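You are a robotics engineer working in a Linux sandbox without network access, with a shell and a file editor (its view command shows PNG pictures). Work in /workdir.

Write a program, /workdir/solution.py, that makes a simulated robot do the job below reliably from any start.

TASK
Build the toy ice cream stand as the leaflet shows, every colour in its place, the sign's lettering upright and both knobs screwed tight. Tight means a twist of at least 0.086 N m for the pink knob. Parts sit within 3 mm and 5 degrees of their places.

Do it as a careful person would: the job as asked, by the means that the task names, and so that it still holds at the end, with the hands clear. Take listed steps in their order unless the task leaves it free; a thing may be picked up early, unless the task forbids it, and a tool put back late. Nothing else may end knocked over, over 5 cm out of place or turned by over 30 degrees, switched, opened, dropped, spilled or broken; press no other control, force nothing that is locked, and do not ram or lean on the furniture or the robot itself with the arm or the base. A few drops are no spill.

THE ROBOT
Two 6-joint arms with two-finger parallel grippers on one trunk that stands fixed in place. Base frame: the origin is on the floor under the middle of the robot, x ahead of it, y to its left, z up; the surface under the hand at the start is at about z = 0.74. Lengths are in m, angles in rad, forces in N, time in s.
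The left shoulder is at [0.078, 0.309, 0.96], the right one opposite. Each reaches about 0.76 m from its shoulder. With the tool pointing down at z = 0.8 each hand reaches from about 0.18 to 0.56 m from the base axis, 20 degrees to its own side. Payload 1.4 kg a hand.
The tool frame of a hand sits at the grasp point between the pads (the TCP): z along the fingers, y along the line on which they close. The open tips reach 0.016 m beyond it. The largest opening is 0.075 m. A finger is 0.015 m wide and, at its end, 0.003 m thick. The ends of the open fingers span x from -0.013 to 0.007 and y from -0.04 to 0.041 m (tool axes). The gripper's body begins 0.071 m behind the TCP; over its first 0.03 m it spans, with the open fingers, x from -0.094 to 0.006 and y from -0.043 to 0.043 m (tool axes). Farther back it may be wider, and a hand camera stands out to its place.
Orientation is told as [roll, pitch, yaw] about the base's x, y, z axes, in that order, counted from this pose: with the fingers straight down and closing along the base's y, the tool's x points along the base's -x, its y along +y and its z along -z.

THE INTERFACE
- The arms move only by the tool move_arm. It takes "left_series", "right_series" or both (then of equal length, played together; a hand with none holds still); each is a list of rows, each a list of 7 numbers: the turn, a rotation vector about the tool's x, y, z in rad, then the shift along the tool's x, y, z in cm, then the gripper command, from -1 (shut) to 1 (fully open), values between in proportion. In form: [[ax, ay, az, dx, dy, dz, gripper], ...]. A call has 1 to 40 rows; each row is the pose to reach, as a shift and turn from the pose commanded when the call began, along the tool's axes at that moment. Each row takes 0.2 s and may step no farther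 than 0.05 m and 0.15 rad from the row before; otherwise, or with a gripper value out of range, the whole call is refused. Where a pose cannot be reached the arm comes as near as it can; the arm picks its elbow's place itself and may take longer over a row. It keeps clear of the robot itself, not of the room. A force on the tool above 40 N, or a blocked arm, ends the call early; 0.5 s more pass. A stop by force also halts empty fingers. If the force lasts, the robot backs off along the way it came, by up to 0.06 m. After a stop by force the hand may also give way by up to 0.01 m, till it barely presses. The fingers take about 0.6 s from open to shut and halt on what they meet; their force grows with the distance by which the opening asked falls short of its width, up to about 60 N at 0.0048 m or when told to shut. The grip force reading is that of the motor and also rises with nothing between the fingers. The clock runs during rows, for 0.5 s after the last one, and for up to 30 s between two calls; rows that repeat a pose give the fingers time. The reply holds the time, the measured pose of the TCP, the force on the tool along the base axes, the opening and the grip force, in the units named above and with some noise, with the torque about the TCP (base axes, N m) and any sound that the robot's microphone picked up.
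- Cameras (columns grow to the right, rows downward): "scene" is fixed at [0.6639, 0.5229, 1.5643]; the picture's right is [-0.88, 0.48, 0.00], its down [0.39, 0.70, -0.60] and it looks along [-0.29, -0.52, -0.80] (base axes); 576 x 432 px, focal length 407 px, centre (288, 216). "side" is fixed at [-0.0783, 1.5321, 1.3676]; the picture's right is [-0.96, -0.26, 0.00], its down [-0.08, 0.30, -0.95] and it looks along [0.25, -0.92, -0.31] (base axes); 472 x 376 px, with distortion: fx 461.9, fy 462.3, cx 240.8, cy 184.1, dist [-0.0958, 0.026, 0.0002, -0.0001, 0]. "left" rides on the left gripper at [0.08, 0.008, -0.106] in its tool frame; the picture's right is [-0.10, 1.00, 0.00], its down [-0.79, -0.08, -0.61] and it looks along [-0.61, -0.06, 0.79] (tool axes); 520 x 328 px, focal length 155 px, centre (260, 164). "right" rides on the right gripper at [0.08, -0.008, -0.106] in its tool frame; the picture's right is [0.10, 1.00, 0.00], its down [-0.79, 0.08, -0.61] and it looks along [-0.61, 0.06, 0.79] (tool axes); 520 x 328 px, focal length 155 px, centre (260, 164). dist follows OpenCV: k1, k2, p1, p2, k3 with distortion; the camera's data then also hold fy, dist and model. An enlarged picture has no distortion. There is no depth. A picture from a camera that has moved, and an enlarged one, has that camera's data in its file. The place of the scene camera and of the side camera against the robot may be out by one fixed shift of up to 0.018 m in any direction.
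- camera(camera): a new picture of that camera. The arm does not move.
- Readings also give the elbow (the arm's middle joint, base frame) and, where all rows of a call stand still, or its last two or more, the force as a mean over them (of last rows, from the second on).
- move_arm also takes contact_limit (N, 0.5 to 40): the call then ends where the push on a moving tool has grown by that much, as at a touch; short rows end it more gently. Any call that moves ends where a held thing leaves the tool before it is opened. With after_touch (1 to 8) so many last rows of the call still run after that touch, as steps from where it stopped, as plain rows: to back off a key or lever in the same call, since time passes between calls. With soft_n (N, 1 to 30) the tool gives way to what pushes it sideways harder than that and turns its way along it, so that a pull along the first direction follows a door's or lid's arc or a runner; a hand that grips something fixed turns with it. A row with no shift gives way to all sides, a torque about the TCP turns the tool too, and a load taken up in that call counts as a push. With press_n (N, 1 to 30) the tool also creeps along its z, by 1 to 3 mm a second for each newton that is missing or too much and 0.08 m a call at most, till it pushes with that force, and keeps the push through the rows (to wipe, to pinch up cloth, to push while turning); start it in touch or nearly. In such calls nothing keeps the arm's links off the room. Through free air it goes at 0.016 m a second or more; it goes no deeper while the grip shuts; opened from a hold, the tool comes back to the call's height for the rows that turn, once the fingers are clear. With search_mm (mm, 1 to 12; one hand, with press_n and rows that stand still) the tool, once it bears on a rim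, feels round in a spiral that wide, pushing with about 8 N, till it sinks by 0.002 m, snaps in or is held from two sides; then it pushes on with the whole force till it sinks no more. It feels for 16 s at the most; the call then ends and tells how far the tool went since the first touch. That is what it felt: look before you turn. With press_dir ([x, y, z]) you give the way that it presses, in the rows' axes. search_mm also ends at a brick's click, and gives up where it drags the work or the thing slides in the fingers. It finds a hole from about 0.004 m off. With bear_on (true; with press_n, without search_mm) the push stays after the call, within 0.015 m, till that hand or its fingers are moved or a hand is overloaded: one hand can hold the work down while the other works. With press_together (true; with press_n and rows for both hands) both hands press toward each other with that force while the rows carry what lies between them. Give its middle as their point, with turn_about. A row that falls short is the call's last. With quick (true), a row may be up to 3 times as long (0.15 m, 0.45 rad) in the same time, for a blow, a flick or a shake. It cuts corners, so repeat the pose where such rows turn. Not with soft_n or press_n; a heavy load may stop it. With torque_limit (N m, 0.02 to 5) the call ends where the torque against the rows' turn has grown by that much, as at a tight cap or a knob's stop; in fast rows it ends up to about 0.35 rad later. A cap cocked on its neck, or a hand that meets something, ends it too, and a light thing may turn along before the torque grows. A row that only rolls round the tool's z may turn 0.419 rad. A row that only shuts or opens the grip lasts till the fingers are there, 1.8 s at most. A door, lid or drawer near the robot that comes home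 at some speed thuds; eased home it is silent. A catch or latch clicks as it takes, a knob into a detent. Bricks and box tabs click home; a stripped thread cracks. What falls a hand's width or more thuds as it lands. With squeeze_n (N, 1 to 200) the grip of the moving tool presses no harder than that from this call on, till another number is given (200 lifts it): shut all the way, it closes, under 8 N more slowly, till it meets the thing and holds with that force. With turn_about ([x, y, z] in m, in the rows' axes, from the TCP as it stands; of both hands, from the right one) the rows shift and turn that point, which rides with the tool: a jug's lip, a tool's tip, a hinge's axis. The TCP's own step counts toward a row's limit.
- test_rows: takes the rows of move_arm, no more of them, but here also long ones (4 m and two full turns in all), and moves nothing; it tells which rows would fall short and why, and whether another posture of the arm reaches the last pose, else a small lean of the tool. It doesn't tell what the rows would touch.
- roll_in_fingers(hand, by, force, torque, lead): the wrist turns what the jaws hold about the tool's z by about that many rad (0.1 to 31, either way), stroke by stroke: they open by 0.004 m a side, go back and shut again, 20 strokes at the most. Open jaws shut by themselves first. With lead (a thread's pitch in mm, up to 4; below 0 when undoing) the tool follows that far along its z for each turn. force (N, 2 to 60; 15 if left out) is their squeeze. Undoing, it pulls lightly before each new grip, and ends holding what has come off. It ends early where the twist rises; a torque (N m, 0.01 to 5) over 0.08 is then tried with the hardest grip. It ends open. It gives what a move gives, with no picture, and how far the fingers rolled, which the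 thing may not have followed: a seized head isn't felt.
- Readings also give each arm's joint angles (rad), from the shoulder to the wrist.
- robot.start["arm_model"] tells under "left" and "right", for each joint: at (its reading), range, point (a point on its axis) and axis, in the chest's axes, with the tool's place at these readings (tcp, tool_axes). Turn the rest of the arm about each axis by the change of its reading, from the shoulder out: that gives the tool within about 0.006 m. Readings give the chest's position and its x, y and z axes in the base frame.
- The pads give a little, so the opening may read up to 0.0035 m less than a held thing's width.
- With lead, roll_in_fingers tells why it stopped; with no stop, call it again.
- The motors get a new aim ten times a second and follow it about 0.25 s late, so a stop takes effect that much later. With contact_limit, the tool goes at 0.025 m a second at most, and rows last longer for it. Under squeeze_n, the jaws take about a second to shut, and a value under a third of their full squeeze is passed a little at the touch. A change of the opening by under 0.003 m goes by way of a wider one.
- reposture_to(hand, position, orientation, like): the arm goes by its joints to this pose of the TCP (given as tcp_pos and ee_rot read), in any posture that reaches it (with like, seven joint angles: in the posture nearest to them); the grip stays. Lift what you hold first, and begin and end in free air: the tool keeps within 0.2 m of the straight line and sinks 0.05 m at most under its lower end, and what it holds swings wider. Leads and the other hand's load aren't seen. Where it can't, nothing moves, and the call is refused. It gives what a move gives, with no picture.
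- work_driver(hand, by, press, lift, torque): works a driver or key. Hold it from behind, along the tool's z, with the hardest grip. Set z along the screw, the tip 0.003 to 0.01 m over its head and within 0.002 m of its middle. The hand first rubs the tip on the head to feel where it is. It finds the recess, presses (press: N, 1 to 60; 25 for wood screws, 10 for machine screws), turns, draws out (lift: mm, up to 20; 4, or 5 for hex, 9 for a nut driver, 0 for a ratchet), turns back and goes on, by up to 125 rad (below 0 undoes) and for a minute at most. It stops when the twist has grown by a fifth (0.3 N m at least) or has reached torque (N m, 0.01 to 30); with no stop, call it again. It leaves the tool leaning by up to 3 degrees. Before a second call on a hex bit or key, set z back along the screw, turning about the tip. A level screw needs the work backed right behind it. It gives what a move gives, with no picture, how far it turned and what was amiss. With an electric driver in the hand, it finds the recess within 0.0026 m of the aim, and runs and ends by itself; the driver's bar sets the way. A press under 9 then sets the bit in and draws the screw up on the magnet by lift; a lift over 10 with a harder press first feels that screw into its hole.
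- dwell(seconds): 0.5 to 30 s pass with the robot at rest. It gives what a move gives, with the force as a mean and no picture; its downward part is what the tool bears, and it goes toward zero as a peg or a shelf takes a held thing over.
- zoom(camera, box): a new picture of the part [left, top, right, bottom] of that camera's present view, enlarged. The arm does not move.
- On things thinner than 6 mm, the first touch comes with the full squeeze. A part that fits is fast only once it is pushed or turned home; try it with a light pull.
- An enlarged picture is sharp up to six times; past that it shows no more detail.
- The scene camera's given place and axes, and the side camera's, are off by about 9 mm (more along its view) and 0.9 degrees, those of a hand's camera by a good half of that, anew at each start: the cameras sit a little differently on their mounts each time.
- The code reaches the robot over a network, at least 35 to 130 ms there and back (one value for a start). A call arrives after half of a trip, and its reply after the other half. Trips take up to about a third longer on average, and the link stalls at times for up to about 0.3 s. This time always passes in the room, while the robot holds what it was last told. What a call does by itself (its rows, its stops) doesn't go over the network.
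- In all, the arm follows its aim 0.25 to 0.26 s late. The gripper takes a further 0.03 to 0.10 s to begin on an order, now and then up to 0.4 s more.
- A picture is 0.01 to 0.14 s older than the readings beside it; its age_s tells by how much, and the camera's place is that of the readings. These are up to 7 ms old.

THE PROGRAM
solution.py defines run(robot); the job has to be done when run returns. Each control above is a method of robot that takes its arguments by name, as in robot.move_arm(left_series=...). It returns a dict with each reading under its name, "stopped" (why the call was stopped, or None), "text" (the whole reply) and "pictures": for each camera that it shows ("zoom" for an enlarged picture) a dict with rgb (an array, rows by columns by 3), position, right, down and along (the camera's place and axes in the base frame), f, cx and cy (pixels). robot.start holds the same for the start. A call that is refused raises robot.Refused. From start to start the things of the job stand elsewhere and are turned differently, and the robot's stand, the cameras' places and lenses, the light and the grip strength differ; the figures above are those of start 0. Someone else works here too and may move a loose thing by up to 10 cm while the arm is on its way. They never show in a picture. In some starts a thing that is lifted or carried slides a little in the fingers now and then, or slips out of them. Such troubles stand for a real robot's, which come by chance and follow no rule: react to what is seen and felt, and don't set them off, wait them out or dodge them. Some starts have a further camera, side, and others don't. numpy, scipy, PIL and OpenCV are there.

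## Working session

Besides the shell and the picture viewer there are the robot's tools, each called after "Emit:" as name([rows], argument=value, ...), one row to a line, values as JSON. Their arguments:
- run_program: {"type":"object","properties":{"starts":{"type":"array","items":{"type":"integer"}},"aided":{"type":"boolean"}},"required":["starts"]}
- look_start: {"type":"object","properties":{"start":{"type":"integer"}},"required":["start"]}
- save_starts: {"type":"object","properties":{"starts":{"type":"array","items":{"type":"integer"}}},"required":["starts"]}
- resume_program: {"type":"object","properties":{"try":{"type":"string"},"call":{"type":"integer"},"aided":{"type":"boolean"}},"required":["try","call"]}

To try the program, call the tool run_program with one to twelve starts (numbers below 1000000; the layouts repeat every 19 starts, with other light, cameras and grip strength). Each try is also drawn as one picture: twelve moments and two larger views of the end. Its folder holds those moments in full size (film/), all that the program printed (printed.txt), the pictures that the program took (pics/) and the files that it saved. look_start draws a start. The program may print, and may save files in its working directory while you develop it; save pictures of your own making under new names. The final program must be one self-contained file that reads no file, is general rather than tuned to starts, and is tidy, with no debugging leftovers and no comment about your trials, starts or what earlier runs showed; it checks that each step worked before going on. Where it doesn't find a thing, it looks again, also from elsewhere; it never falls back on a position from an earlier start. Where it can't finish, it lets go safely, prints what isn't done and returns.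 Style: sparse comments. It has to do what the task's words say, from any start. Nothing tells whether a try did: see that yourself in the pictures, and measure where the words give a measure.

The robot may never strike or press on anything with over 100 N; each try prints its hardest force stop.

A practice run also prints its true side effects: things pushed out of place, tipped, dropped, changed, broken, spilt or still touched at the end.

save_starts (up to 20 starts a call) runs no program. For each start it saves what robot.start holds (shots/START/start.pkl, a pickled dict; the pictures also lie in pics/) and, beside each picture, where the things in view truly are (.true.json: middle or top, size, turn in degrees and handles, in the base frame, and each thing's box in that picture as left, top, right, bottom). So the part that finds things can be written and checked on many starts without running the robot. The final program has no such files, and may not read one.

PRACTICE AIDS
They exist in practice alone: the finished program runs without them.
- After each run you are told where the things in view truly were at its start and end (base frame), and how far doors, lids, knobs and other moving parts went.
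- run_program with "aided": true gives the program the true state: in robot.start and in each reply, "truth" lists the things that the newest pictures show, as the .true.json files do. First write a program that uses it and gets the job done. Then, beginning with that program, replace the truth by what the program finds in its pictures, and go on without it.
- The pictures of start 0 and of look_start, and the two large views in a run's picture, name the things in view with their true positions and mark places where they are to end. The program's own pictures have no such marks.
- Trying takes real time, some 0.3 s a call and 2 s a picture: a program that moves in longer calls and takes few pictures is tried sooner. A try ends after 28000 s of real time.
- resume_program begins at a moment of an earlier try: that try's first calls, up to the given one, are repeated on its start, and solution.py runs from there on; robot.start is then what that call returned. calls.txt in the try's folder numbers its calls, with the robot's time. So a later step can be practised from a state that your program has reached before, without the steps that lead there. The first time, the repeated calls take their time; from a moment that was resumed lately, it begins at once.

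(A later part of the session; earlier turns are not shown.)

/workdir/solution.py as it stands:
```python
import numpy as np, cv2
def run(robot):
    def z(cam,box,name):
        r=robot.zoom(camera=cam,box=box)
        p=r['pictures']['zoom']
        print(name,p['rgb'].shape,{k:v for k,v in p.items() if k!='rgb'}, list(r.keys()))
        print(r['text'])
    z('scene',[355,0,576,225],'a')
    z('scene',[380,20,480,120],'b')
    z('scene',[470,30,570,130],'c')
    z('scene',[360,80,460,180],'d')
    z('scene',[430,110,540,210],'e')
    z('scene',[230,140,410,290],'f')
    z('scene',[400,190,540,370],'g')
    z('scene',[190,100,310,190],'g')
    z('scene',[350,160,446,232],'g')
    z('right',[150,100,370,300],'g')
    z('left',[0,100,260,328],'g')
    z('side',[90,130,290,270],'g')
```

View /workdir/runs/002_start3/film.png

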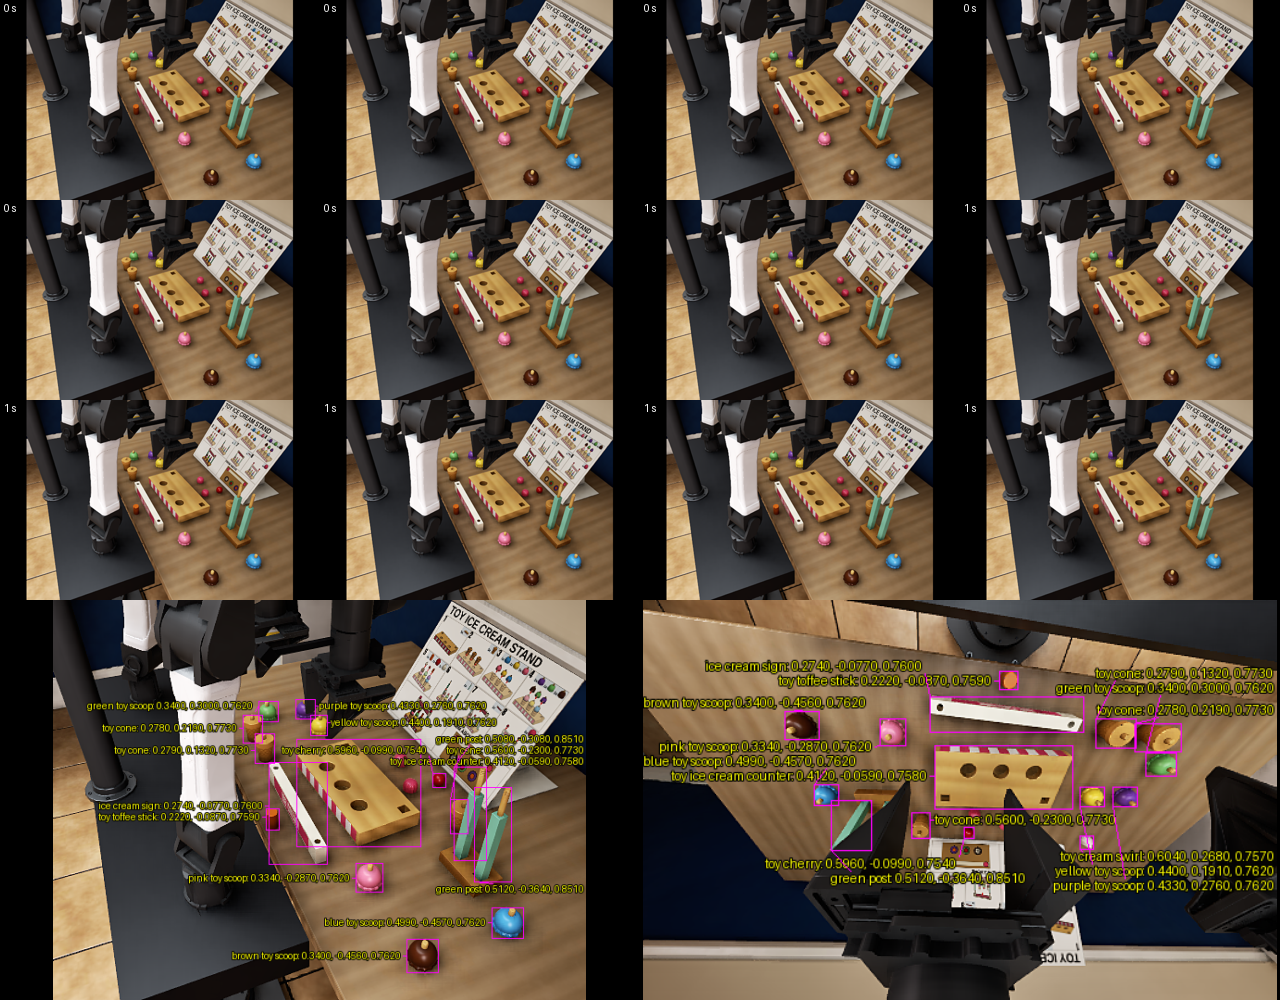

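```bash
cd /workdir; cat > mont.py <<'E'
import sys,cv2,numpy as np
out=sys.argv[1]; cols=int(sys.argv[2]); sc=float(sys.argv[3])
ims=[]
for f in sys.argv[4:]:
    im=cv2.imread(f)
    im=cv2.resize(im,None,fx=sc,fy=sc,interpolation=cv2.INTER_CUBIC if sc>1 else cv2.INTER_AREA)
    cv2.putText(im,f.split('/')[-1][:-4],(3,14),0,0.5,(0,255,255),1)
    ims.append(im)
h=max(i.shape[0] for i in ims);w=max(i.shape[1] for i in ims)
rows=-(-len(ims)//cols)
M=np.zeros((rows*h,cols*w,3),np.uint8)
for k,i in enumerate(ims):
    M[k//cols*h:k//cols*h+i.shape[0],k%cols*w:k%cols*w+i.shape[1]]=i
cv2.imwrite(out,M)
E
P=runs/002_start3/pics; python3 mont.py v/a.png 2 1.5 $P/00[2-5]_zoom.png;  python3 mont.py v/b.png 2 1.5 $P/00[6-9]_zoom.png; python3 mont.py v/c.png 1 2.5 $P/001_zoom.png
```

```text
(no output)
```

View /workdir/v/a.png

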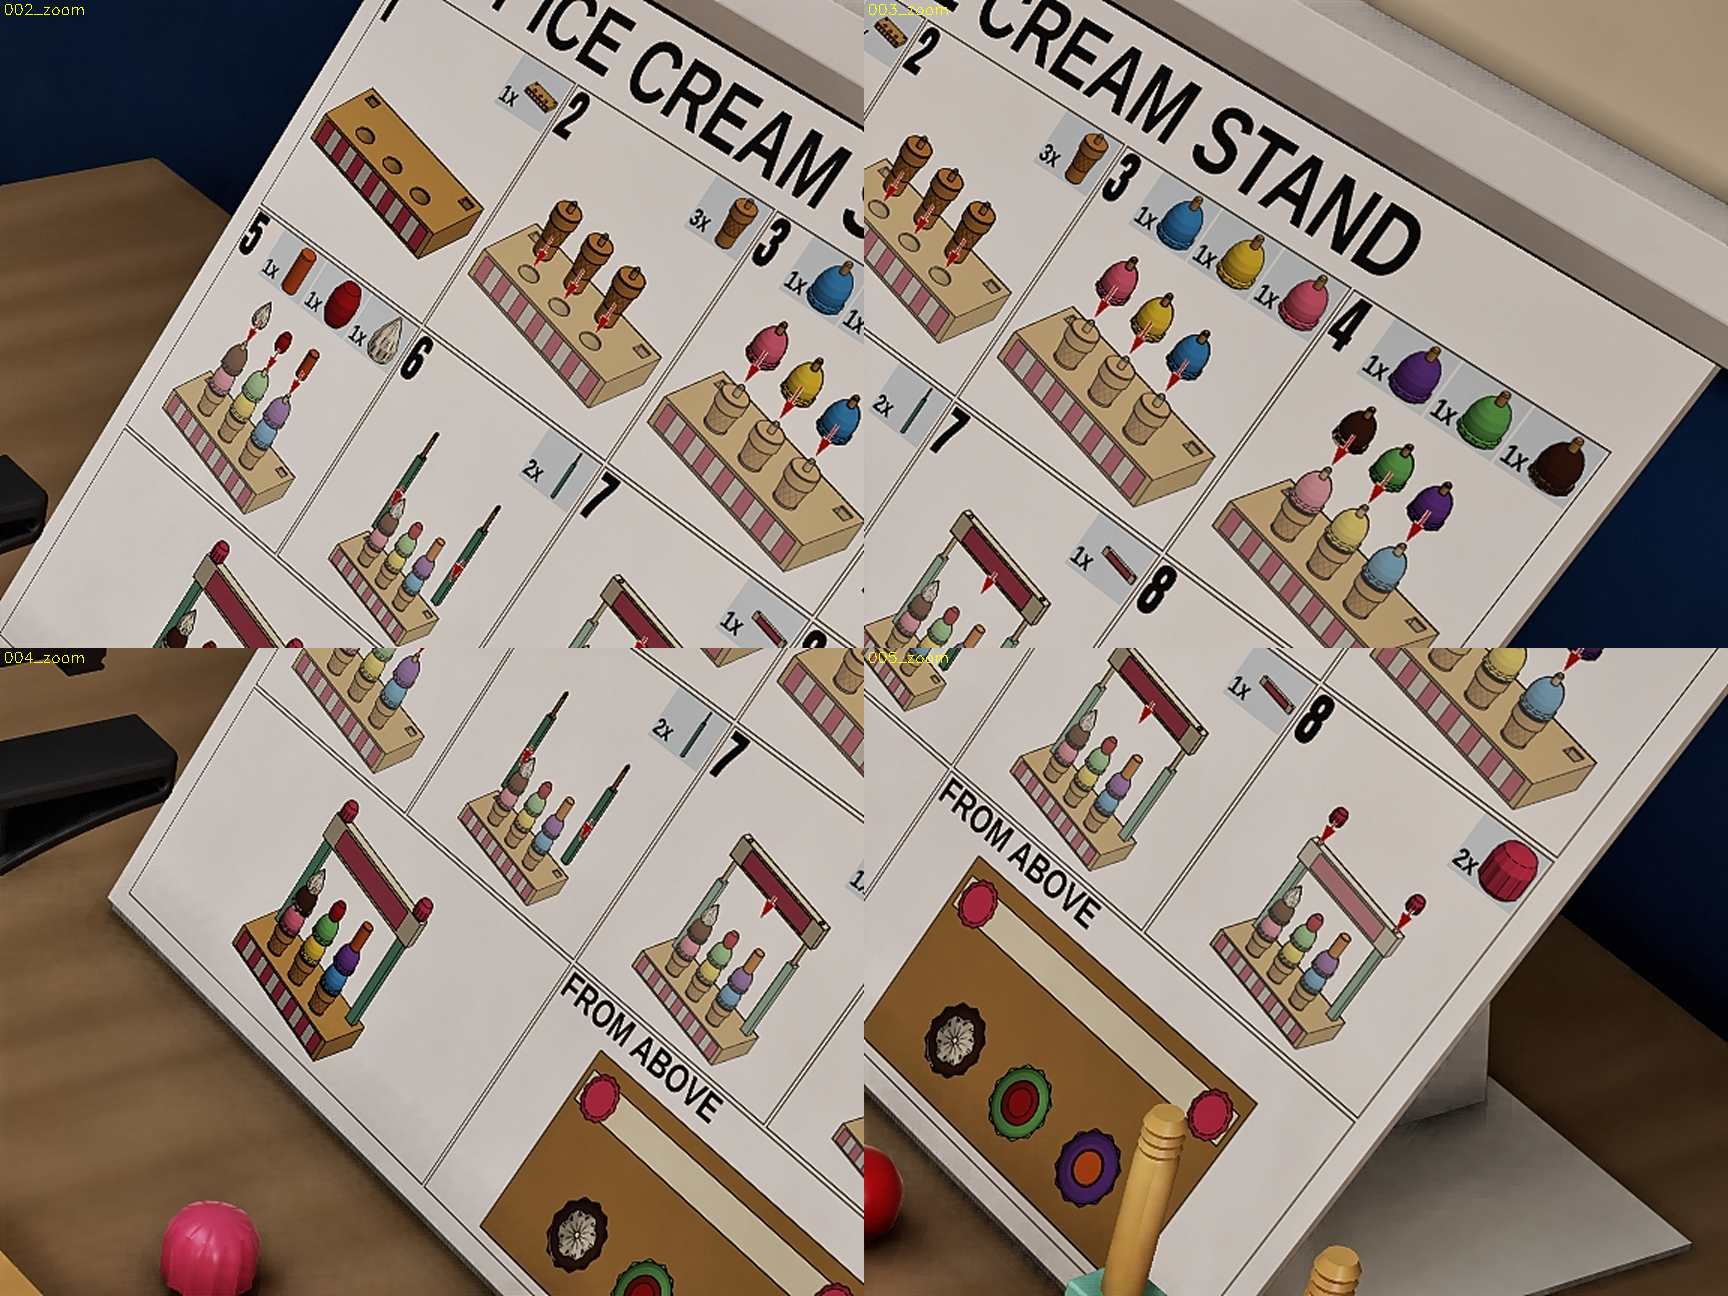

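View /workdir/v/b.png

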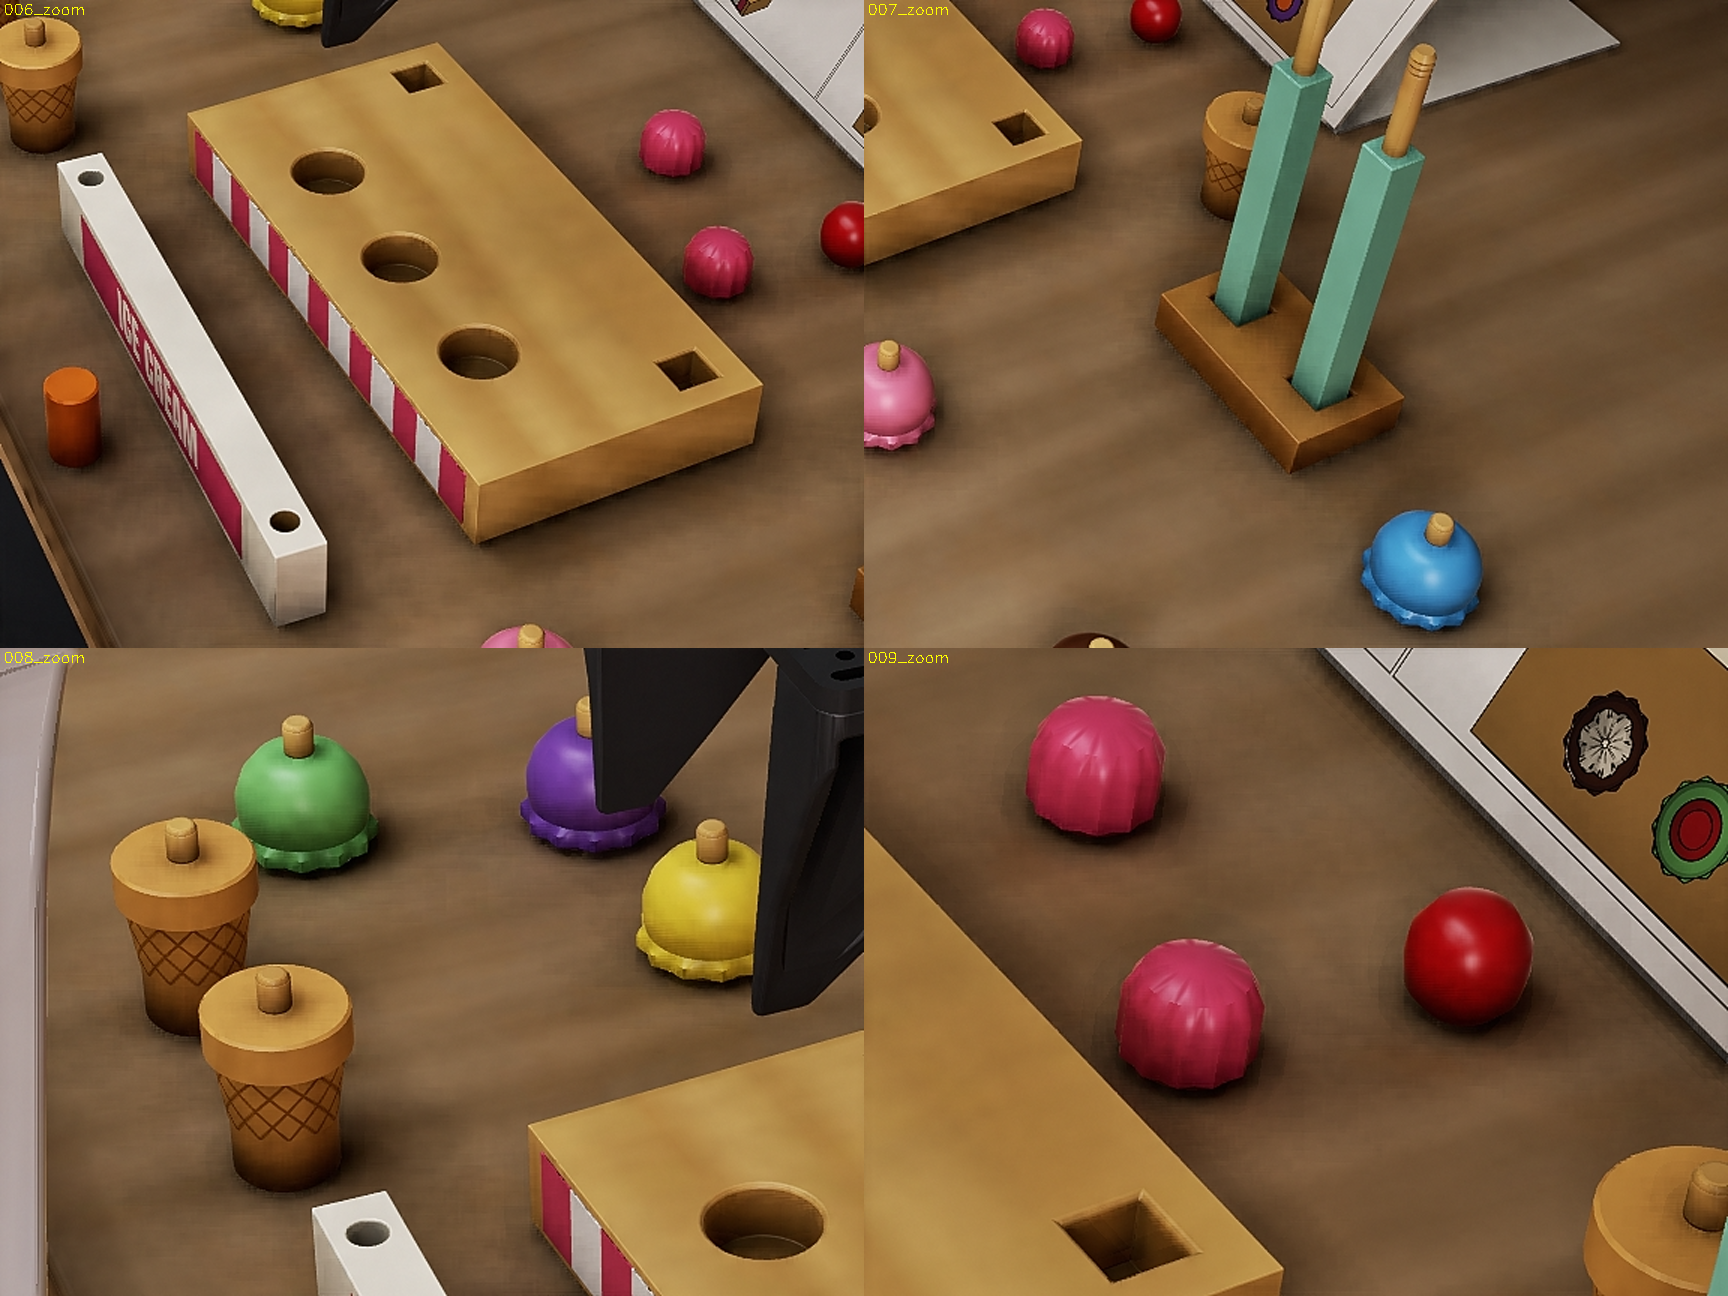

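```bash
cd /workdir; cat > kin.py <<'E'
import numpy as np, pickle
from scipy.spatial.transform import Rotation as Rot
IDX=[0,1,3,4,5,6]
class Kin:
    def __init__(s,m,chest=(0,0,0.96),axes=np.eye(3)):
        s.at=np.array(m['at'])[IDX]; s.rng=np.array(m['range'])[IDX]
        s.pt=np.array(m['point'])[IDX]; s.ax=np.array(m['axis'])[IDX]; s.ax/=np.linalg.norm(s.ax,axis=1)[:,None]
        s.tcp=np.array(m['tcp']); s.R=Rot.from_matrix(np.array(m['tool_axes']).T).as_matrix()
        s.c=np.array(chest); s.A=np.array(axes).T
    def fk(s,q,jac=False):
        R=np.eye(3);t=np.zeros(3);P=[];A=[]
        for i in range(6):
            P.append(R@s.pt[i]+t);A.append(R@s.ax[i])
            Ri=Rot.from_rotvec(s.ax[i]*(q[i]-s.at[i])).as_matrix()
            t=t+R@(s.pt[i]-Ri@s.pt[i]);R=R@Ri
        p=R@s.tcp+t;Rt=R@s.R
        if jac:
            J=np.array([np.r_[np.cross(a,p-o),a] for a,o in zip(A,P)]).T
            return p+s.c,Rt,J
        return p+s.c,Rt
    def ik(s,p,R,q=None):
        q=s.at.copy() if q is None else q.copy()
        for it in range(60):
            pp,RR,J=s.fk(q,True)
            e=np.r_[p-pp,Rot.from_matrix(R@RR.T).as_rotvec()]
            if np.abs(e).max()<1e-5: break
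            d=np.linalg.solve(J.T@J+1e-4*np.eye(6),J.T@e)
            d*=min(1,0.4/np.abs(d).max())
            q=np.clip(q+d,s.rng[:,0],s.rng[:,1])
        return q,np.linalg.norm(e[:3])+0.2*np.linalg.norm(e[3:])
R0=np.diag([-1.,1,-1])
def tool(yaw,tilt): return Rot.from_euler('z',yaw).as_matrix()@Rot.from_euler('y',-tilt).as_matrix()@R0
if __name__=='__main__':
    s=pickle.load(open('shots/0/start.pkl','rb'))
    K=Kin(s['arm_model']['right'])
    for z in (0.76,0.8,0.85,0.9,0.94,0.97,1.0,1.05):
        o=[]
        for tilt in (0,10,20,30,45,60,75,90):
            ok=[r for r in np.arange(0.1,0.8,0.01) if K.ik(np.array([0.06+r,-0.3,z]),tool(0,np.radians(tilt)))[1]<1e-3]
            o.append(f'{tilt}:{min(ok):.2f}-{max(ok):.2f}' if ok else f'{tilt}:-')
        print(z,*o)
    for i in range(19):
        s=pickle.load(open(f'shots/{i}/start.pkl','rb'))
        print(i,s['chest position'],s['chest axes'][0],s['arm_model']['right']['point'][0],s['left_tcp_pos'],s['right_tcp_pos'])
E
python3 kin.py
python3 - <<'E'
import json,numpy as np
for i in range(19):
    t=json.load(open(f'/workdir/shots/{i}/pics/000_scene.true.json'))['things']
    c=[x for x in t if 'counter' in x['name']][0]
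    a=np.radians(c['yaw']);u=np.array([np.cos(a),np.sin(a)]);v=np.array([-u[1],u[0]])
    o=[]
    for sx in(-1,1):
        p=np.array(c['centre'][:2])+sx*0.12*u+0.045*v
        o.append((p.round(2).tolist(),round(float(np.hypot(p[0]-.06,p[1]-.3)),3),round(float(np.hypot(p[0]-.06,p[1]+.3)),3)))
    print(i,c['foot_top_z'],o, len(t),sorted(set(x['name'] for x in t if 'knob' in x['name'] or x['tilt'])))
E
```

```text
0.76 0:0.10-0.49 10:0.10-0.53 20:0.14-0.57 30:0.19-0.61 45:0.25-0.67 60:0.32-0.72 75:0.46-0.74 90:0.58-0.75
0.8 0:0.10-0.48 10:0.10-0.52 20:0.10-0.57 30:0.15-0.61 45:0.24-0.67 60:0.30-0.72 75:0.42-0.75 90:0.56-0.76
0.85 0:0.10-0.47 10:0.10-0.51 20:0.10-0.56 30:0.10-0.60 45:0.14-0.66 60:0.28-0.72 75:0.34-0.75 90:0.53-0.77
0.9 0:0.10-0.45 10:0.10-0.50 20:0.10-0.54 30:0.10-0.59 45:0.11-0.65 60:0.18-0.71 75:0.32-0.75 90:0.47-0.77
0.94 0:0.10-0.42 10:0.10-0.48 20:0.10-0.52 30:0.10-0.57 45:0.10-0.64 60:0.16-0.70 75:0.22-0.75 90:0.35-0.77
0.97 0:0.10-0.39 10:0.10-0.46 20:0.10-0.51 30:0.10-0.56 45:0.10-0.63 60:0.14-0.69 75:0.21-0.74 90:0.33-0.77
1.0 0:0.10-0.35 10:0.10-0.43 20:0.10-0.49 30:0.10-0.54 45:0.10-0.61 60:0.11-0.68 75:0.19-0.73 90:0.24-0.77
1.05 0:- 10:0.15-0.36 20:0.10-0.45 30:0.10-0.50 45:0.10-0.58 60:0.10-0.65 75:0.15-0.71 90:0.22-0.75
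0 [-0.0, -0.0001, 0.96] [1.0, -0.0004, 0.0] [0.06, -0.3, -0.0409] [0.2777, 0.4394, 0.9659] [0.3253, -0.2246, 0.9685]
1 [0.0001, -0.0, 0.96] [1.0, -0.0004, 0.0] [0.06, -0.3, -0.0409] [0.2681, 0.0526, 0.9703] [0.3083, -0.2996, 1.0002]
2 [0.0002, -0.0002, 0.9601] [1.0, -0.0004, 0.0] [0.06, -0.3, -0.0409] [0.2662, 0.0586, 0.9693] [0.3035, -0.2519, 1.0192]
3 [0.0001, 0.0001, 0.96] [1.0, -0.0004, 0.0] [0.06, -0.3, -0.0409] [0.2571, 0.0908, 1.0078] [0.2885, -0.166, 1.0207]
4 [0.0, -0.0, 0.96] [1.0, -0.0004, 0.0] [0.06, -0.3, -0.0409] [0.3159, 0.1075, 0.9704] [0.2655, -0.4581, 0.9675]
5 [0.0001, -0.0001, 0.9599] [1.0, -0.0004, 0.0] [0.06, -0.3, -0.0409] [0.3207, 0.0908, 0.9691] [0.3209, -0.2293, 1.0217]
6 [-0.0, 0.0001, 0.9601] [1.0, -0.0004, 0.0] [0.06, -0.3, -0.0409] [0.2646, 0.0656, 0.9701] [0.3172, -0.2319, 0.9695]
7 [-0.0001, -0.0001, 0.9599] [1.0, 0.0, 0.0] [0.06, -0.3, -0.0409] [0.2715, 0.0336, 0.9692] [0.2829, -0.2753, 0.9912]
8 [-0.0001, 0.0001, 0.96] [1.0, -0.0004, 0.0] [0.06, -0.3, -0.0409] [0.3198, 0.0924, 0.9691] [0.3073, -0.2471, 1.0093]
9 [0.0002, 0.0, 0.96] [1.0, -0.0004, 0.0] [0.06, -0.3, -0.0409] [0.2993, 0.1477, 1.0205] [0.2636, -0.4563, 1.011]
10 [-0.0, -0.0, 0.9598] [1.0, -0.0004, 0.0] [0.06, -0.3, -0.0409] [0.2596, 0.4663, 0.9684] [0.3046, -0.135, 0.9695]
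11 [0.0, -0.0, 0.9602] [1.0, -0.0004, 0.0] [0.06, -0.3, -0.0409] [0.2714, 0.4473, 0.9663] [0.3452, -0.1908, 0.9694]
12 [0.0, 0.0001, 0.96] [1.0, -0.0004, 0.0] [0.06, -0.3, -0.0409] [0.2862, 0.4301, 0.967] [0.2335, -0.4942, 1.0186]
13 [0.0001, -0.0, 0.9599] [1.0, -0.0004, 0.0] [0.06, -0.3, -0.0409] [0.2989, 0.1455, 0.9692] [0.3112, -0.1186, 1.0019]
14 [0.0, -0.0, 0.96] [1.0, -0.0004, 0.0] [0.06, -0.3, -0.0409] [0.3191, 0.0999, 0.9685] [0.2599, -0.4671, 0.9922]
15 [0.0001, -0.0, 0.9599] [1.0, -0.0004, 0.0] [0.06, -0.3, -0.0409] [0.3011, 0.1443, 0.9688] [0.2575, -0.4669, 0.9672]
16 [0.0001, 0.0001, 0.96] [1.0, -0.0004, 0.0] [0.06, -0.3, -0.0409] [0.3398, 0.2003, 0.9685] [0.2705, -0.4496, 1.0071]
17 [-0.0002, 0.0, 0.9601] [1.0, -0.0004, 0.0] [0.06, -0.3, -0.0409] [0.2717, 0.033, 0.9962] [0.3419, -0.2954, 0.9696]
18 [-0.0001, 0.0001, 0.96] [1.0, -0.0004, 0.0] [0.06, -0.3, -0.0409] [0.3067, 0.1326, 0.9693] [0.261, -0.4645, 0.9672]
0 [0.74, 0.776] [([0.39, 0.13], 0.37, 0.543), ([0.41, -0.11], 0.535, 0.396)] 16 []
1 [0.74, 0.776] [([0.5, 0.07], 0.493, 0.571), ([0.49, -0.17], 0.639, 0.451)] 16 []
2 [0.74, 0.776] [([0.44, 0.06], 0.449, 0.528), ([0.45, -0.18], 0.618, 0.413)] 16 []
3 [0.74, 0.776] [([0.45, 0.06], 0.455, 0.532), ([0.47, -0.18], 0.625, 0.424)] 16 []
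4 [0.74, 0.776] [([0.36, 0.07], 0.378, 0.479), ([0.6, 0.05], 0.596, 0.642)] 16 []
5 [0.74, 0.776] [([0.52, 0.04], 0.524, 0.568), ([0.52, -0.2], 0.676, 0.466)] 16 []
6 [0.74, 0.776] [([0.35, -0.13], 0.516, 0.333), ([0.34, 0.11], 0.34, 0.498)] 16 []
7 [0.74, 0.776] [([0.47, 0.03], 0.487, 0.524), ([0.45, -0.21], 0.638, 0.396)] 16 []
8 [0.74, 0.776] [([0.48, 0.08], 0.475, 0.565), ([0.49, -0.16], 0.63, 0.45)] 16 []
9 [0.74, 0.776] [([0.46, 0.08], 0.455, 0.545), ([0.47, -0.16], 0.618, 0.43)] 16 []
10 [0.74, 0.776] [([0.34, 0.09], 0.356, 0.481), ([0.58, 0.11], 0.556, 0.666)] 16 []
11 [0.74, 0.776] [([0.38, -0.09], 0.508, 0.386), ([0.52, 0.11], 0.497, 0.614)] 16 []
12 [0.74, 0.776] [([0.5, 0.01], 0.53, 0.537), ([0.51, -0.23], 0.695, 0.45)] 16 []
13 [0.74, 0.776] [([0.32, 0.03], 0.375, 0.417), ([0.55, 0.07], 0.546, 0.617)] 16 []
14 [0.74, 0.776] [([0.54, 0.07], 0.53, 0.607), ([0.48, -0.16], 0.624, 0.443)] 16 []
15 [0.74, 0.776] [([0.47, 0.01], 0.501, 0.51), ([0.43, -0.23], 0.648, 0.379)] 16 []
16 [0.74, 0.776] [([0.5, 0.13], 0.474, 0.617), ([0.5, -0.11], 0.604, 0.482)] 16 []
17 [0.74, 0.776] [([0.43, 0.01], 0.466, 0.484), ([0.39, -0.22], 0.618, 0.34)] 16 []
18 [0.74, 0.776] [([0.39, 0.01], 0.437, 0.455), ([0.4, -0.23], 0.626, 0.346)] 16 []
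```

```bash
cd /workdir; python3 - <<'E'
import pickle,cv2,numpy as np
ims=[]
for i in range(19):
    s=pickle.load(open(f'shots/{i}/start.pkl','rb'))
    im=s['pictures']['side']['rgb'][:,:,::-1].copy()
    cv2.putText(im,str(i),(10,30),0,1,(0,255,255),2)
    ims.append(cv2.resize(im,(400,318)))
ims.append(ims[0]*0)
cv2.imwrite(f'v/m0.png',np.vstack([np.hstack(ims[k:k+5]) for k in range(0,20,5)]))
E
```

```text
(no output)
```

View /workdir/v/m0.png

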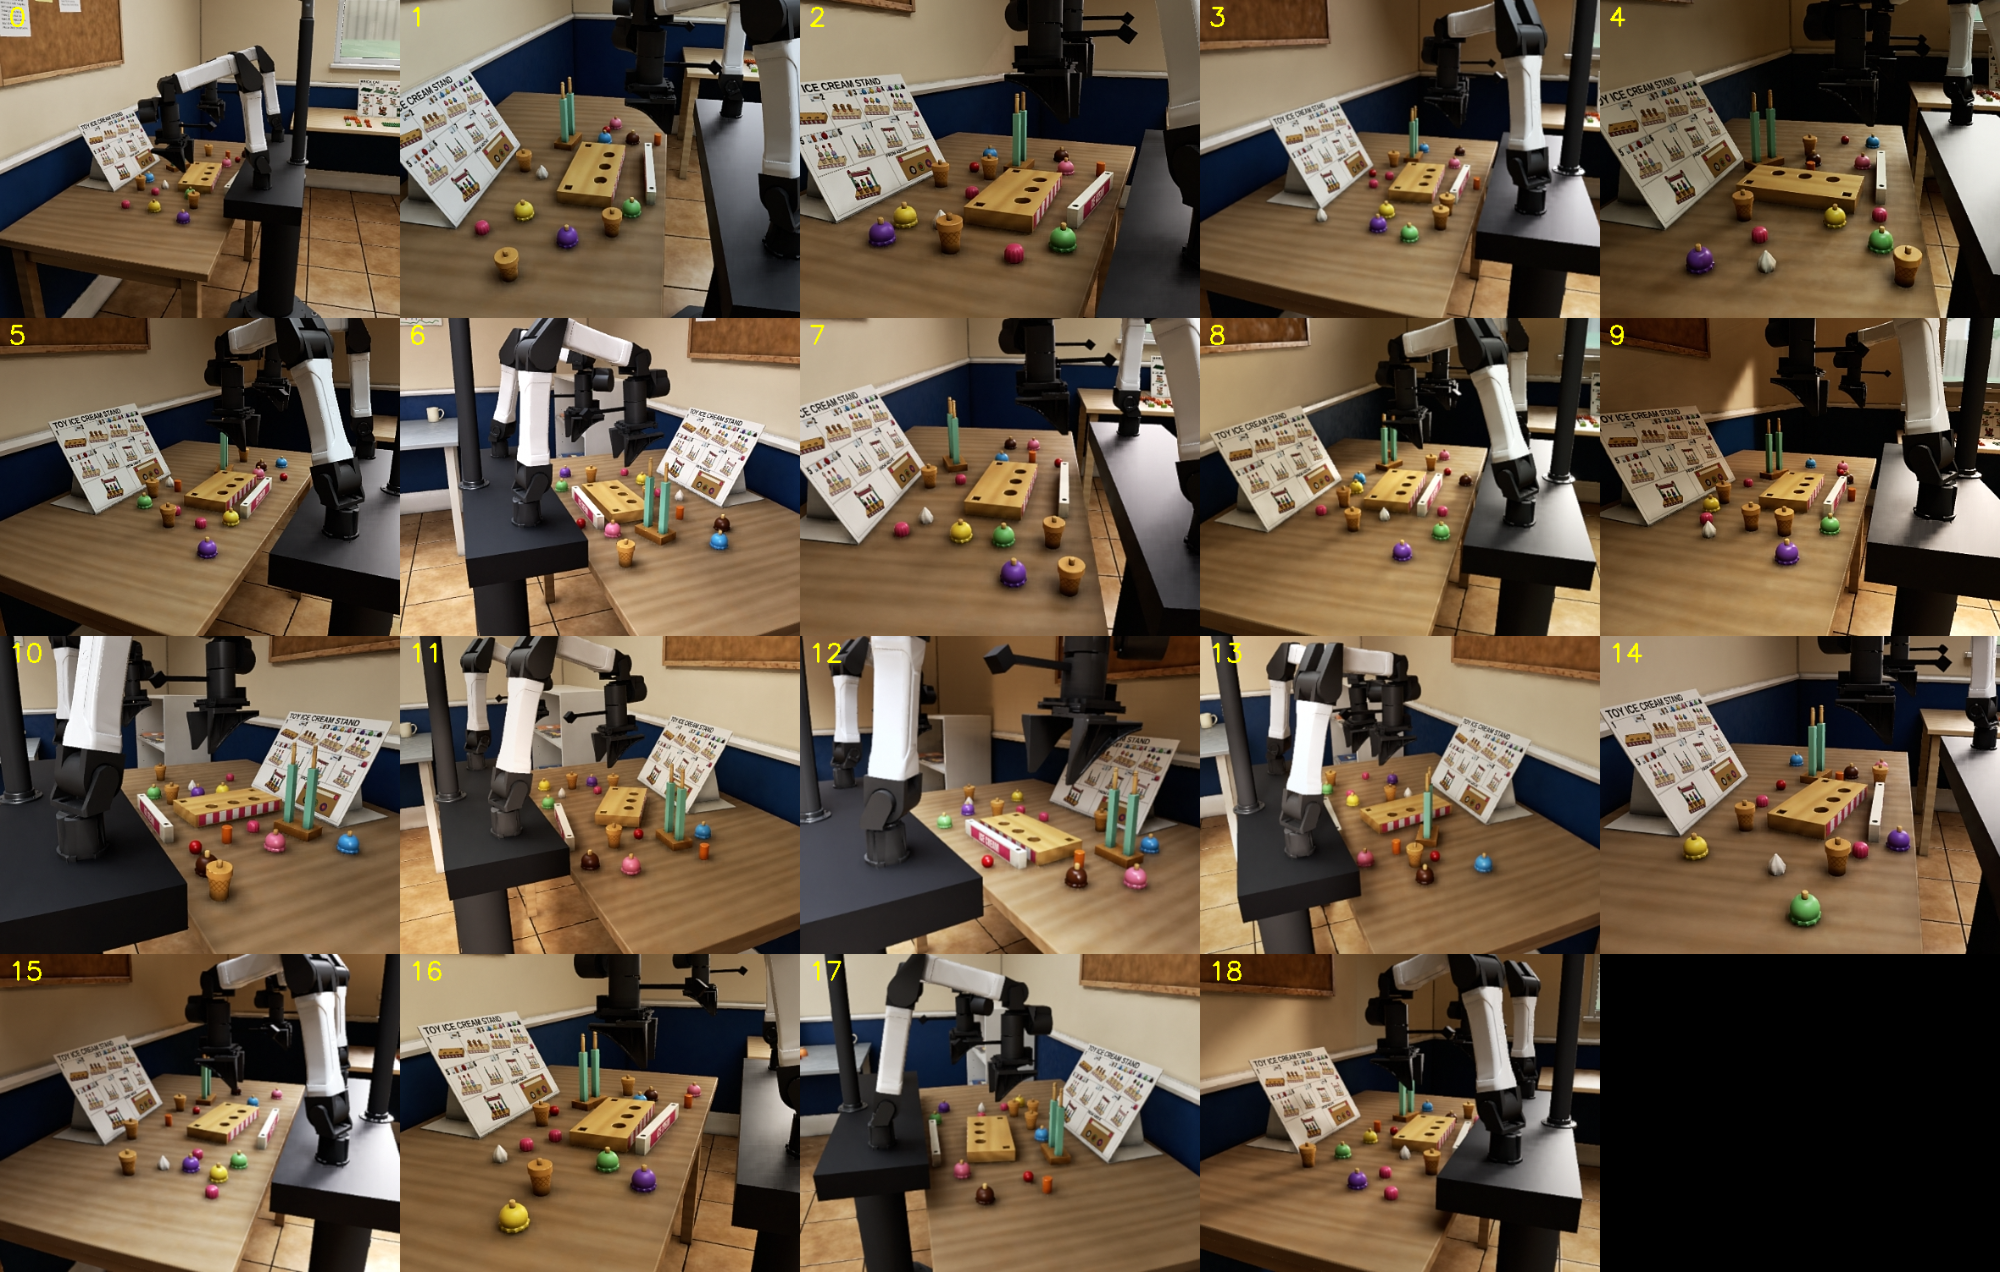

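```bash
cd /workdir; cat > base0.py <<'E'
import numpy as np, cv2, pickle, time
from scipy.spatial.transform import Rotation as Rot
R0=np.diag([-1.,1,-1])
def rz(a): return Rot.from_euler('z',a).as_matrix()
def tool(yaw,tilt): return rz(yaw)@Rot.from_euler('y',-tilt).as_matrix()@R0
def rv(R): return Rot.from_matrix(R).as_rotvec()
def mat(v): return Rot.from_rotvec(v).as_matrix()
LOG=[]
class Rig:
    def __init__(s,robot):
        s.robot=robot; s.last=robot.start; s.grip={'left':1.,'right':1.}
        s.cmd={h:s.pose(h) for h in('left','right')}
    def call(s,name,**k):
        t=time.time()
        r=getattr(s.robot,name)(**k)
        if 'left_tcp_pos' in r: s.last=r
        LOG.append((name,k,{a:(b if a!='pictures' else {c:{x:y for x,y in p.items()} for c,p in b.items()}) for a,b in r.items()},dict(s.cmd)))
        s.dt=time.time()-t
        return r
    def pose(s,h):
        return np.array(s.last[h+'_tcp_pos']),Rot.from_euler('xyz',s.last[h+'_ee_rot']).as_matrix()@R0
    def go(s,h,p,R,grip=None,step=0.03,hold=0,**k):
        p0,Rc=s.cmd[h]; p=np.array(p,float)
        if grip is not None: s.grip[h]=grip
        d=Rc.T@(p-p0); w=rv(Rc.T@R)
        n=int(max(1,np.ceil(np.linalg.norm(d)/step),np.ceil(np.linalg.norm(w)/0.12)))
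        rows=[[*(w*i/n),*(100*d*i/n),s.grip[h]] for i in range(1,n+1)]
        rows+=[rows[-1]]*hold
        s.cmd[h]=(p,R)
        r=s.call('move_arm',**{h+'_series':[[float(x) for x in r] for r in rows]},**k)
        pm,Rm=s.pose(h)
        print(h,'t',r['time_s'],'wall %.1f'%s.dt,'cmd',p.round(4),'err mm',((pm-p)*1000).round(1),'deg',np.degrees(rv(Rm@R.T)).round(2),'F',r[h+'_force'],'T',r[h+'_torque'],'w',r[h+'_width'],r['stopped'],list(r['pictures']))
        return r
E
cat base0.py > solution.py; cat >> solution.py <<'E'
def run(robot):
    g=Rig(robot)
    print(robot.start['truth'])
    print([a for a in dir(robot) if not a.startswith('_')])
    r=g.go('left',[0.28,0.42,0.97],tool(0,0))
    print(r['text']); print(r.keys())
    D=np.radians
    for p,yaw,tilt in [([0.33,-0.17,0.95],0,0),([0.33,-0.1,0.9],20,0),([0.38,-0.06,0.86],30,0),([0.38,-0.06,0.86],30,20),([0.38,-0.06,0.88],0,20),([0.38,-0.06,0.88],-30,20),([0.38,-0.06,0.88],60,20),([0.42,-0.12,0.88],20,35),([0.42,-0.12,0.97],20,35),([0.3,-0.15,0.9],20,10)]:
        g.go('right',p,tool(D(yaw),D(tilt)))
        g.call('camera',camera='right'); print(' cam',g.dt)
        g.call('zoom',camera='right',box=[130,20,390,184]); print(' zoom',g.dt)
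    p,R=g.cmd['right']
    for d in ([1,0,0],[1,0,0],[1,0,0],[1,0,0],[-1,0,0],[-1,0,0],[-1,0,0],[-1,0,0],[0,1,0],[0,1,0],[0,1,0],[0,-1,0],[0,-1,0],[0,-1,0],[0,0,1],[0,0,1],[0,0,1],[0,0,-1],[0,0,-1],[0,0,-1]):
        p=p+np.array(d)*0.002
        g.go('right',p,R)
    g.call('zoom',camera='scene',box=[200,30,400,180])
    g.call('zoom',camera='side',box=[200,20,400,180])
    g.go('right',p,R,grip=-1,hold=3)
    g.call('camera',camera='right')
    g.call('zoom',camera='right',box=[130,80,390,244])
    g.call('zoom',camera='scene',box=[200,30,400,180])
    pickle.dump(LOG,open('log.pkl','wb'))
E
```

```text
(no output)
```

Emit:
run_program(starts=[3], aided=true)

```text
start 3: the program ran to its end; ended at 38 s after 57 calls; force stops 0; side effects: none; picture: runs/003_start3/film.png
truly, at the start (base frame, m): toy ice cream counter middle [0.412, -0.059, 0.758], turned -86.0 degrees; toy cone middle [0.278, 0.219, 0.773], turned -162.0 degrees; pink toy scoop middle [0.334, -0.287, 0.762], turned -108.0 degrees; brown toy scoop middle [0.34, -0.456, 0.762], turned 70.0 degrees; toy cream swirl middle [0.604, 0.268, 0.757], turned 2.0 degrees; toy cone middle [0.56, -0.23, 0.773], turned 120.0 degrees; yellow toy scoop middle [0.44, 0.191, 0.762], turned 15.0 degrees; green toy scoop middle [0.34, 0.3, 0.762], turned 9.0 degrees; toy cherry middle [0.596, -0.099, 0.754], turned -16.0 degrees; toy cone middle [0.279, 0.132, 0.773], turned -43.0 degrees; blue toy scoop middle [0.499, -0.457, 0.762], turned -24.0 degrees; purple toy scoop middle [0.433, 0.276, 0.762], turned 40.0 degrees; toy toffee stick middle [0.222, -0.087, 0.759], turned 156.0 degrees; green post middle [0.508, -0.308, 0.851], turned -86.0 degrees; green post middle [0.512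, -0.364, 0.851], turned -86.0 degrees; ice cream sign middle [0.274, -0.077, 0.76], turned -90.0 degrees
truly, at the end (base frame, m): toy ice cream counter middle [0.412, -0.059, 0.758], turned -86.0 degrees; toy cone middle [0.278, 0.219, 0.773], turned -162.0 degrees; pink toy scoop middle [0.334, -0.287, 0.762], turned -108.0 degrees; brown toy scoop middle [0.34, -0.456, 0.762], turned 70.0 degrees; toy cream swirl middle [0.604, 0.268, 0.757], turned 2.0 degrees; toy cone middle [0.56, -0.23, 0.773], turned 120.0 degrees; yellow toy scoop middle [0.44, 0.191, 0.762], turned 15.0 degrees; green toy scoop middle [0.34, 0.3, 0.762], turned 9.0 degrees; toy cherry middle [0.596, -0.099, 0.754], turned -16.0 degrees; toy cone middle [0.279, 0.132, 0.773], turned -43.0 degrees; blue toy scoop middle [0.499, -0.457, 0.762], turned -24.0 degrees; purple toy scoop middle [0.433, 0.276, 0.762], turned 40.0 degrees; toy toffee stick middle [0.222, -0.087, 0.759], turned 156.0 degrees; green post middle [0.508, -0.308, 0.851], turned -86.0 degrees; green post middle [0.512, -0.364, 0.851], turned -86.0 degrees; ice cream sign middle [0.274, -0.077, 0.76], turned -90.0 degrees
5] T [-0.01, -0.02, -0.02] w 0.0749 None []
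right t 24.6 wall 0.9 cmd [ 0.304 -0.15   0.9  ] err mm [ 1.3 -0.1 -0.5] deg [-0.33  0.09  0.06] F [1.1, 0.1, -0.3] T [-0.02, -0.03, 0.01] w 0.0749 None []
right t 25.4 wall 0.9 cmd [ 0.302 -0.15   0.9  ] err mm [ 0.6 -0.9 -0.9] deg [-0.32  0.22  0.07] F [0.8, 0.1, 1.0] T [0.01, 0.02, 0.04] w 0.0749 None []
right t 26.2 wall 0.9 cmd [ 0.3  -0.15  0.9 ] err mm [ 0.9 -0.8 -0.5] deg [-0.28  0.11  0.07] F [1.1, 0.5, 0.5] T [-0.03, 0.01, 0.03] w 0.0749 None []
right t 26.9 wall 0.8 cmd [ 0.3   -0.148  0.9  ] err mm [-0.2 -0.3 -0.6] deg [-0.18  0.15  0.09] F [-1.3, -0.5, -0.6] T [-0.03, 0.0, 0.07] w 0.0749 None []
right t 27.7 wall 0.7 cmd [ 0.3   -0.146  0.9  ] err mm [-0.9 -0.6 -0.4] deg [-0.18  0.15  0.09] F [-0.5, -0.4, -0.5] T [-0.03, 0.03, -0.01] w 0.0749 None []
right t 28.4 wall 1.5 cmd [ 0.3   -0.144  0.9  ] err mm [-0.3 -0.8 -0.4] deg [-0.03  0.08  0.11] F [-0.3, -0.3, -0.5] T [0.05, 0.0, 0.05] w 0.0749 None []
right t 29.2 wall 0.7 cmd [ 0.3   -0.146  0.9  ] err mm [ 0.   0.7 -0.4] deg [-0.05  0.14 -0.  ] F [0.0, -0.1, 0.3] T [0.0, -0.02, 0.01] w 0.0749 None []
right t 29.9 wall 0.7 cmd [ 0.3   -0.148  0.9  ] err mm [ 0.   0.8 -0.7] deg [-0.18  0.15 -0.02] F [0.3, 0.8, 0.3] T [-0.02, 0.02, -0.03] w 0.0749 None []
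right t 30.7 wall 0.9 cmd [ 0.3  -0.15  0.9 ] err mm [0.8 1.3 0. ] deg [-0.16  0.1  -0.08] F [1.5, 1.7, 0.5] T [0.0, -0.02, -0.04] w 0.0749 None []
right t 31.5 wall 0.8 cmd [ 0.3   -0.15   0.902] err mm [-0.4  0.3 -1.6] deg [-0.21  0.26 -0.14] F [3.0, 1.8, -0.8] T [0.01, -0.03, -0.07] w 0.0749 None []
right t 32.2 wall 0.7 cmd [ 0.3   -0.15   0.904] err mm [-0.9  0.4 -3. ] deg [-0.38  0.38 -0.04] F [-2.9, -1.5, -1.6] T [0.0, 0.01, 0.03] w 0.0749 None []
right t 33.0 wall 0.7 cmd [ 0.3   -0.15   0.906] err mm [-0.7  0.1 -2. ] deg [-0.34  0.27 -0.04] F [-0.5, 0.1, -0.8] T [-0.01, 0.0, 0.0] w 0.0749 None []
right t 33.8 wall 1.2 cmd [ 0.3   -0.15   0.904] err mm [ 0.1  0.2 -0.1] deg [-0.18  0.15 -0.02] F [-0.1, -0.4, -0.4] T [0.0, -0.02, -0.01] w 0.0749 None []
right t 34.7 wall 0.8 cmd [ 0.3   -0.15   0.902] err mm [1.4 0.6 1.5] deg [-0.08 -0.12 -0.14] F [0.2, -0.2, -0.3] T [-0.02, 0.01, -0.04] w 0.0749 None []
right t 35.5 wall 0.7 cmd [ 0.3  -0.15  0.9 ] err mm [0.5 0.6 1.5] deg [-0.08 -0.12 -0.02] F [-0.3, 0.1, 0.8] T [-0.03, 0.0, -0.01] w 0.0749 None []
right t 37.4 wall 1.3 cmd [ 0.3  -0.15  0.9 ] err mm [0.5 0.6 0.6] deg [ 0.13 -0.04  0.02] F [1.0, -0.7, 0.3] T [0.02, 0.0, -0.01] w 0.0 None []
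```

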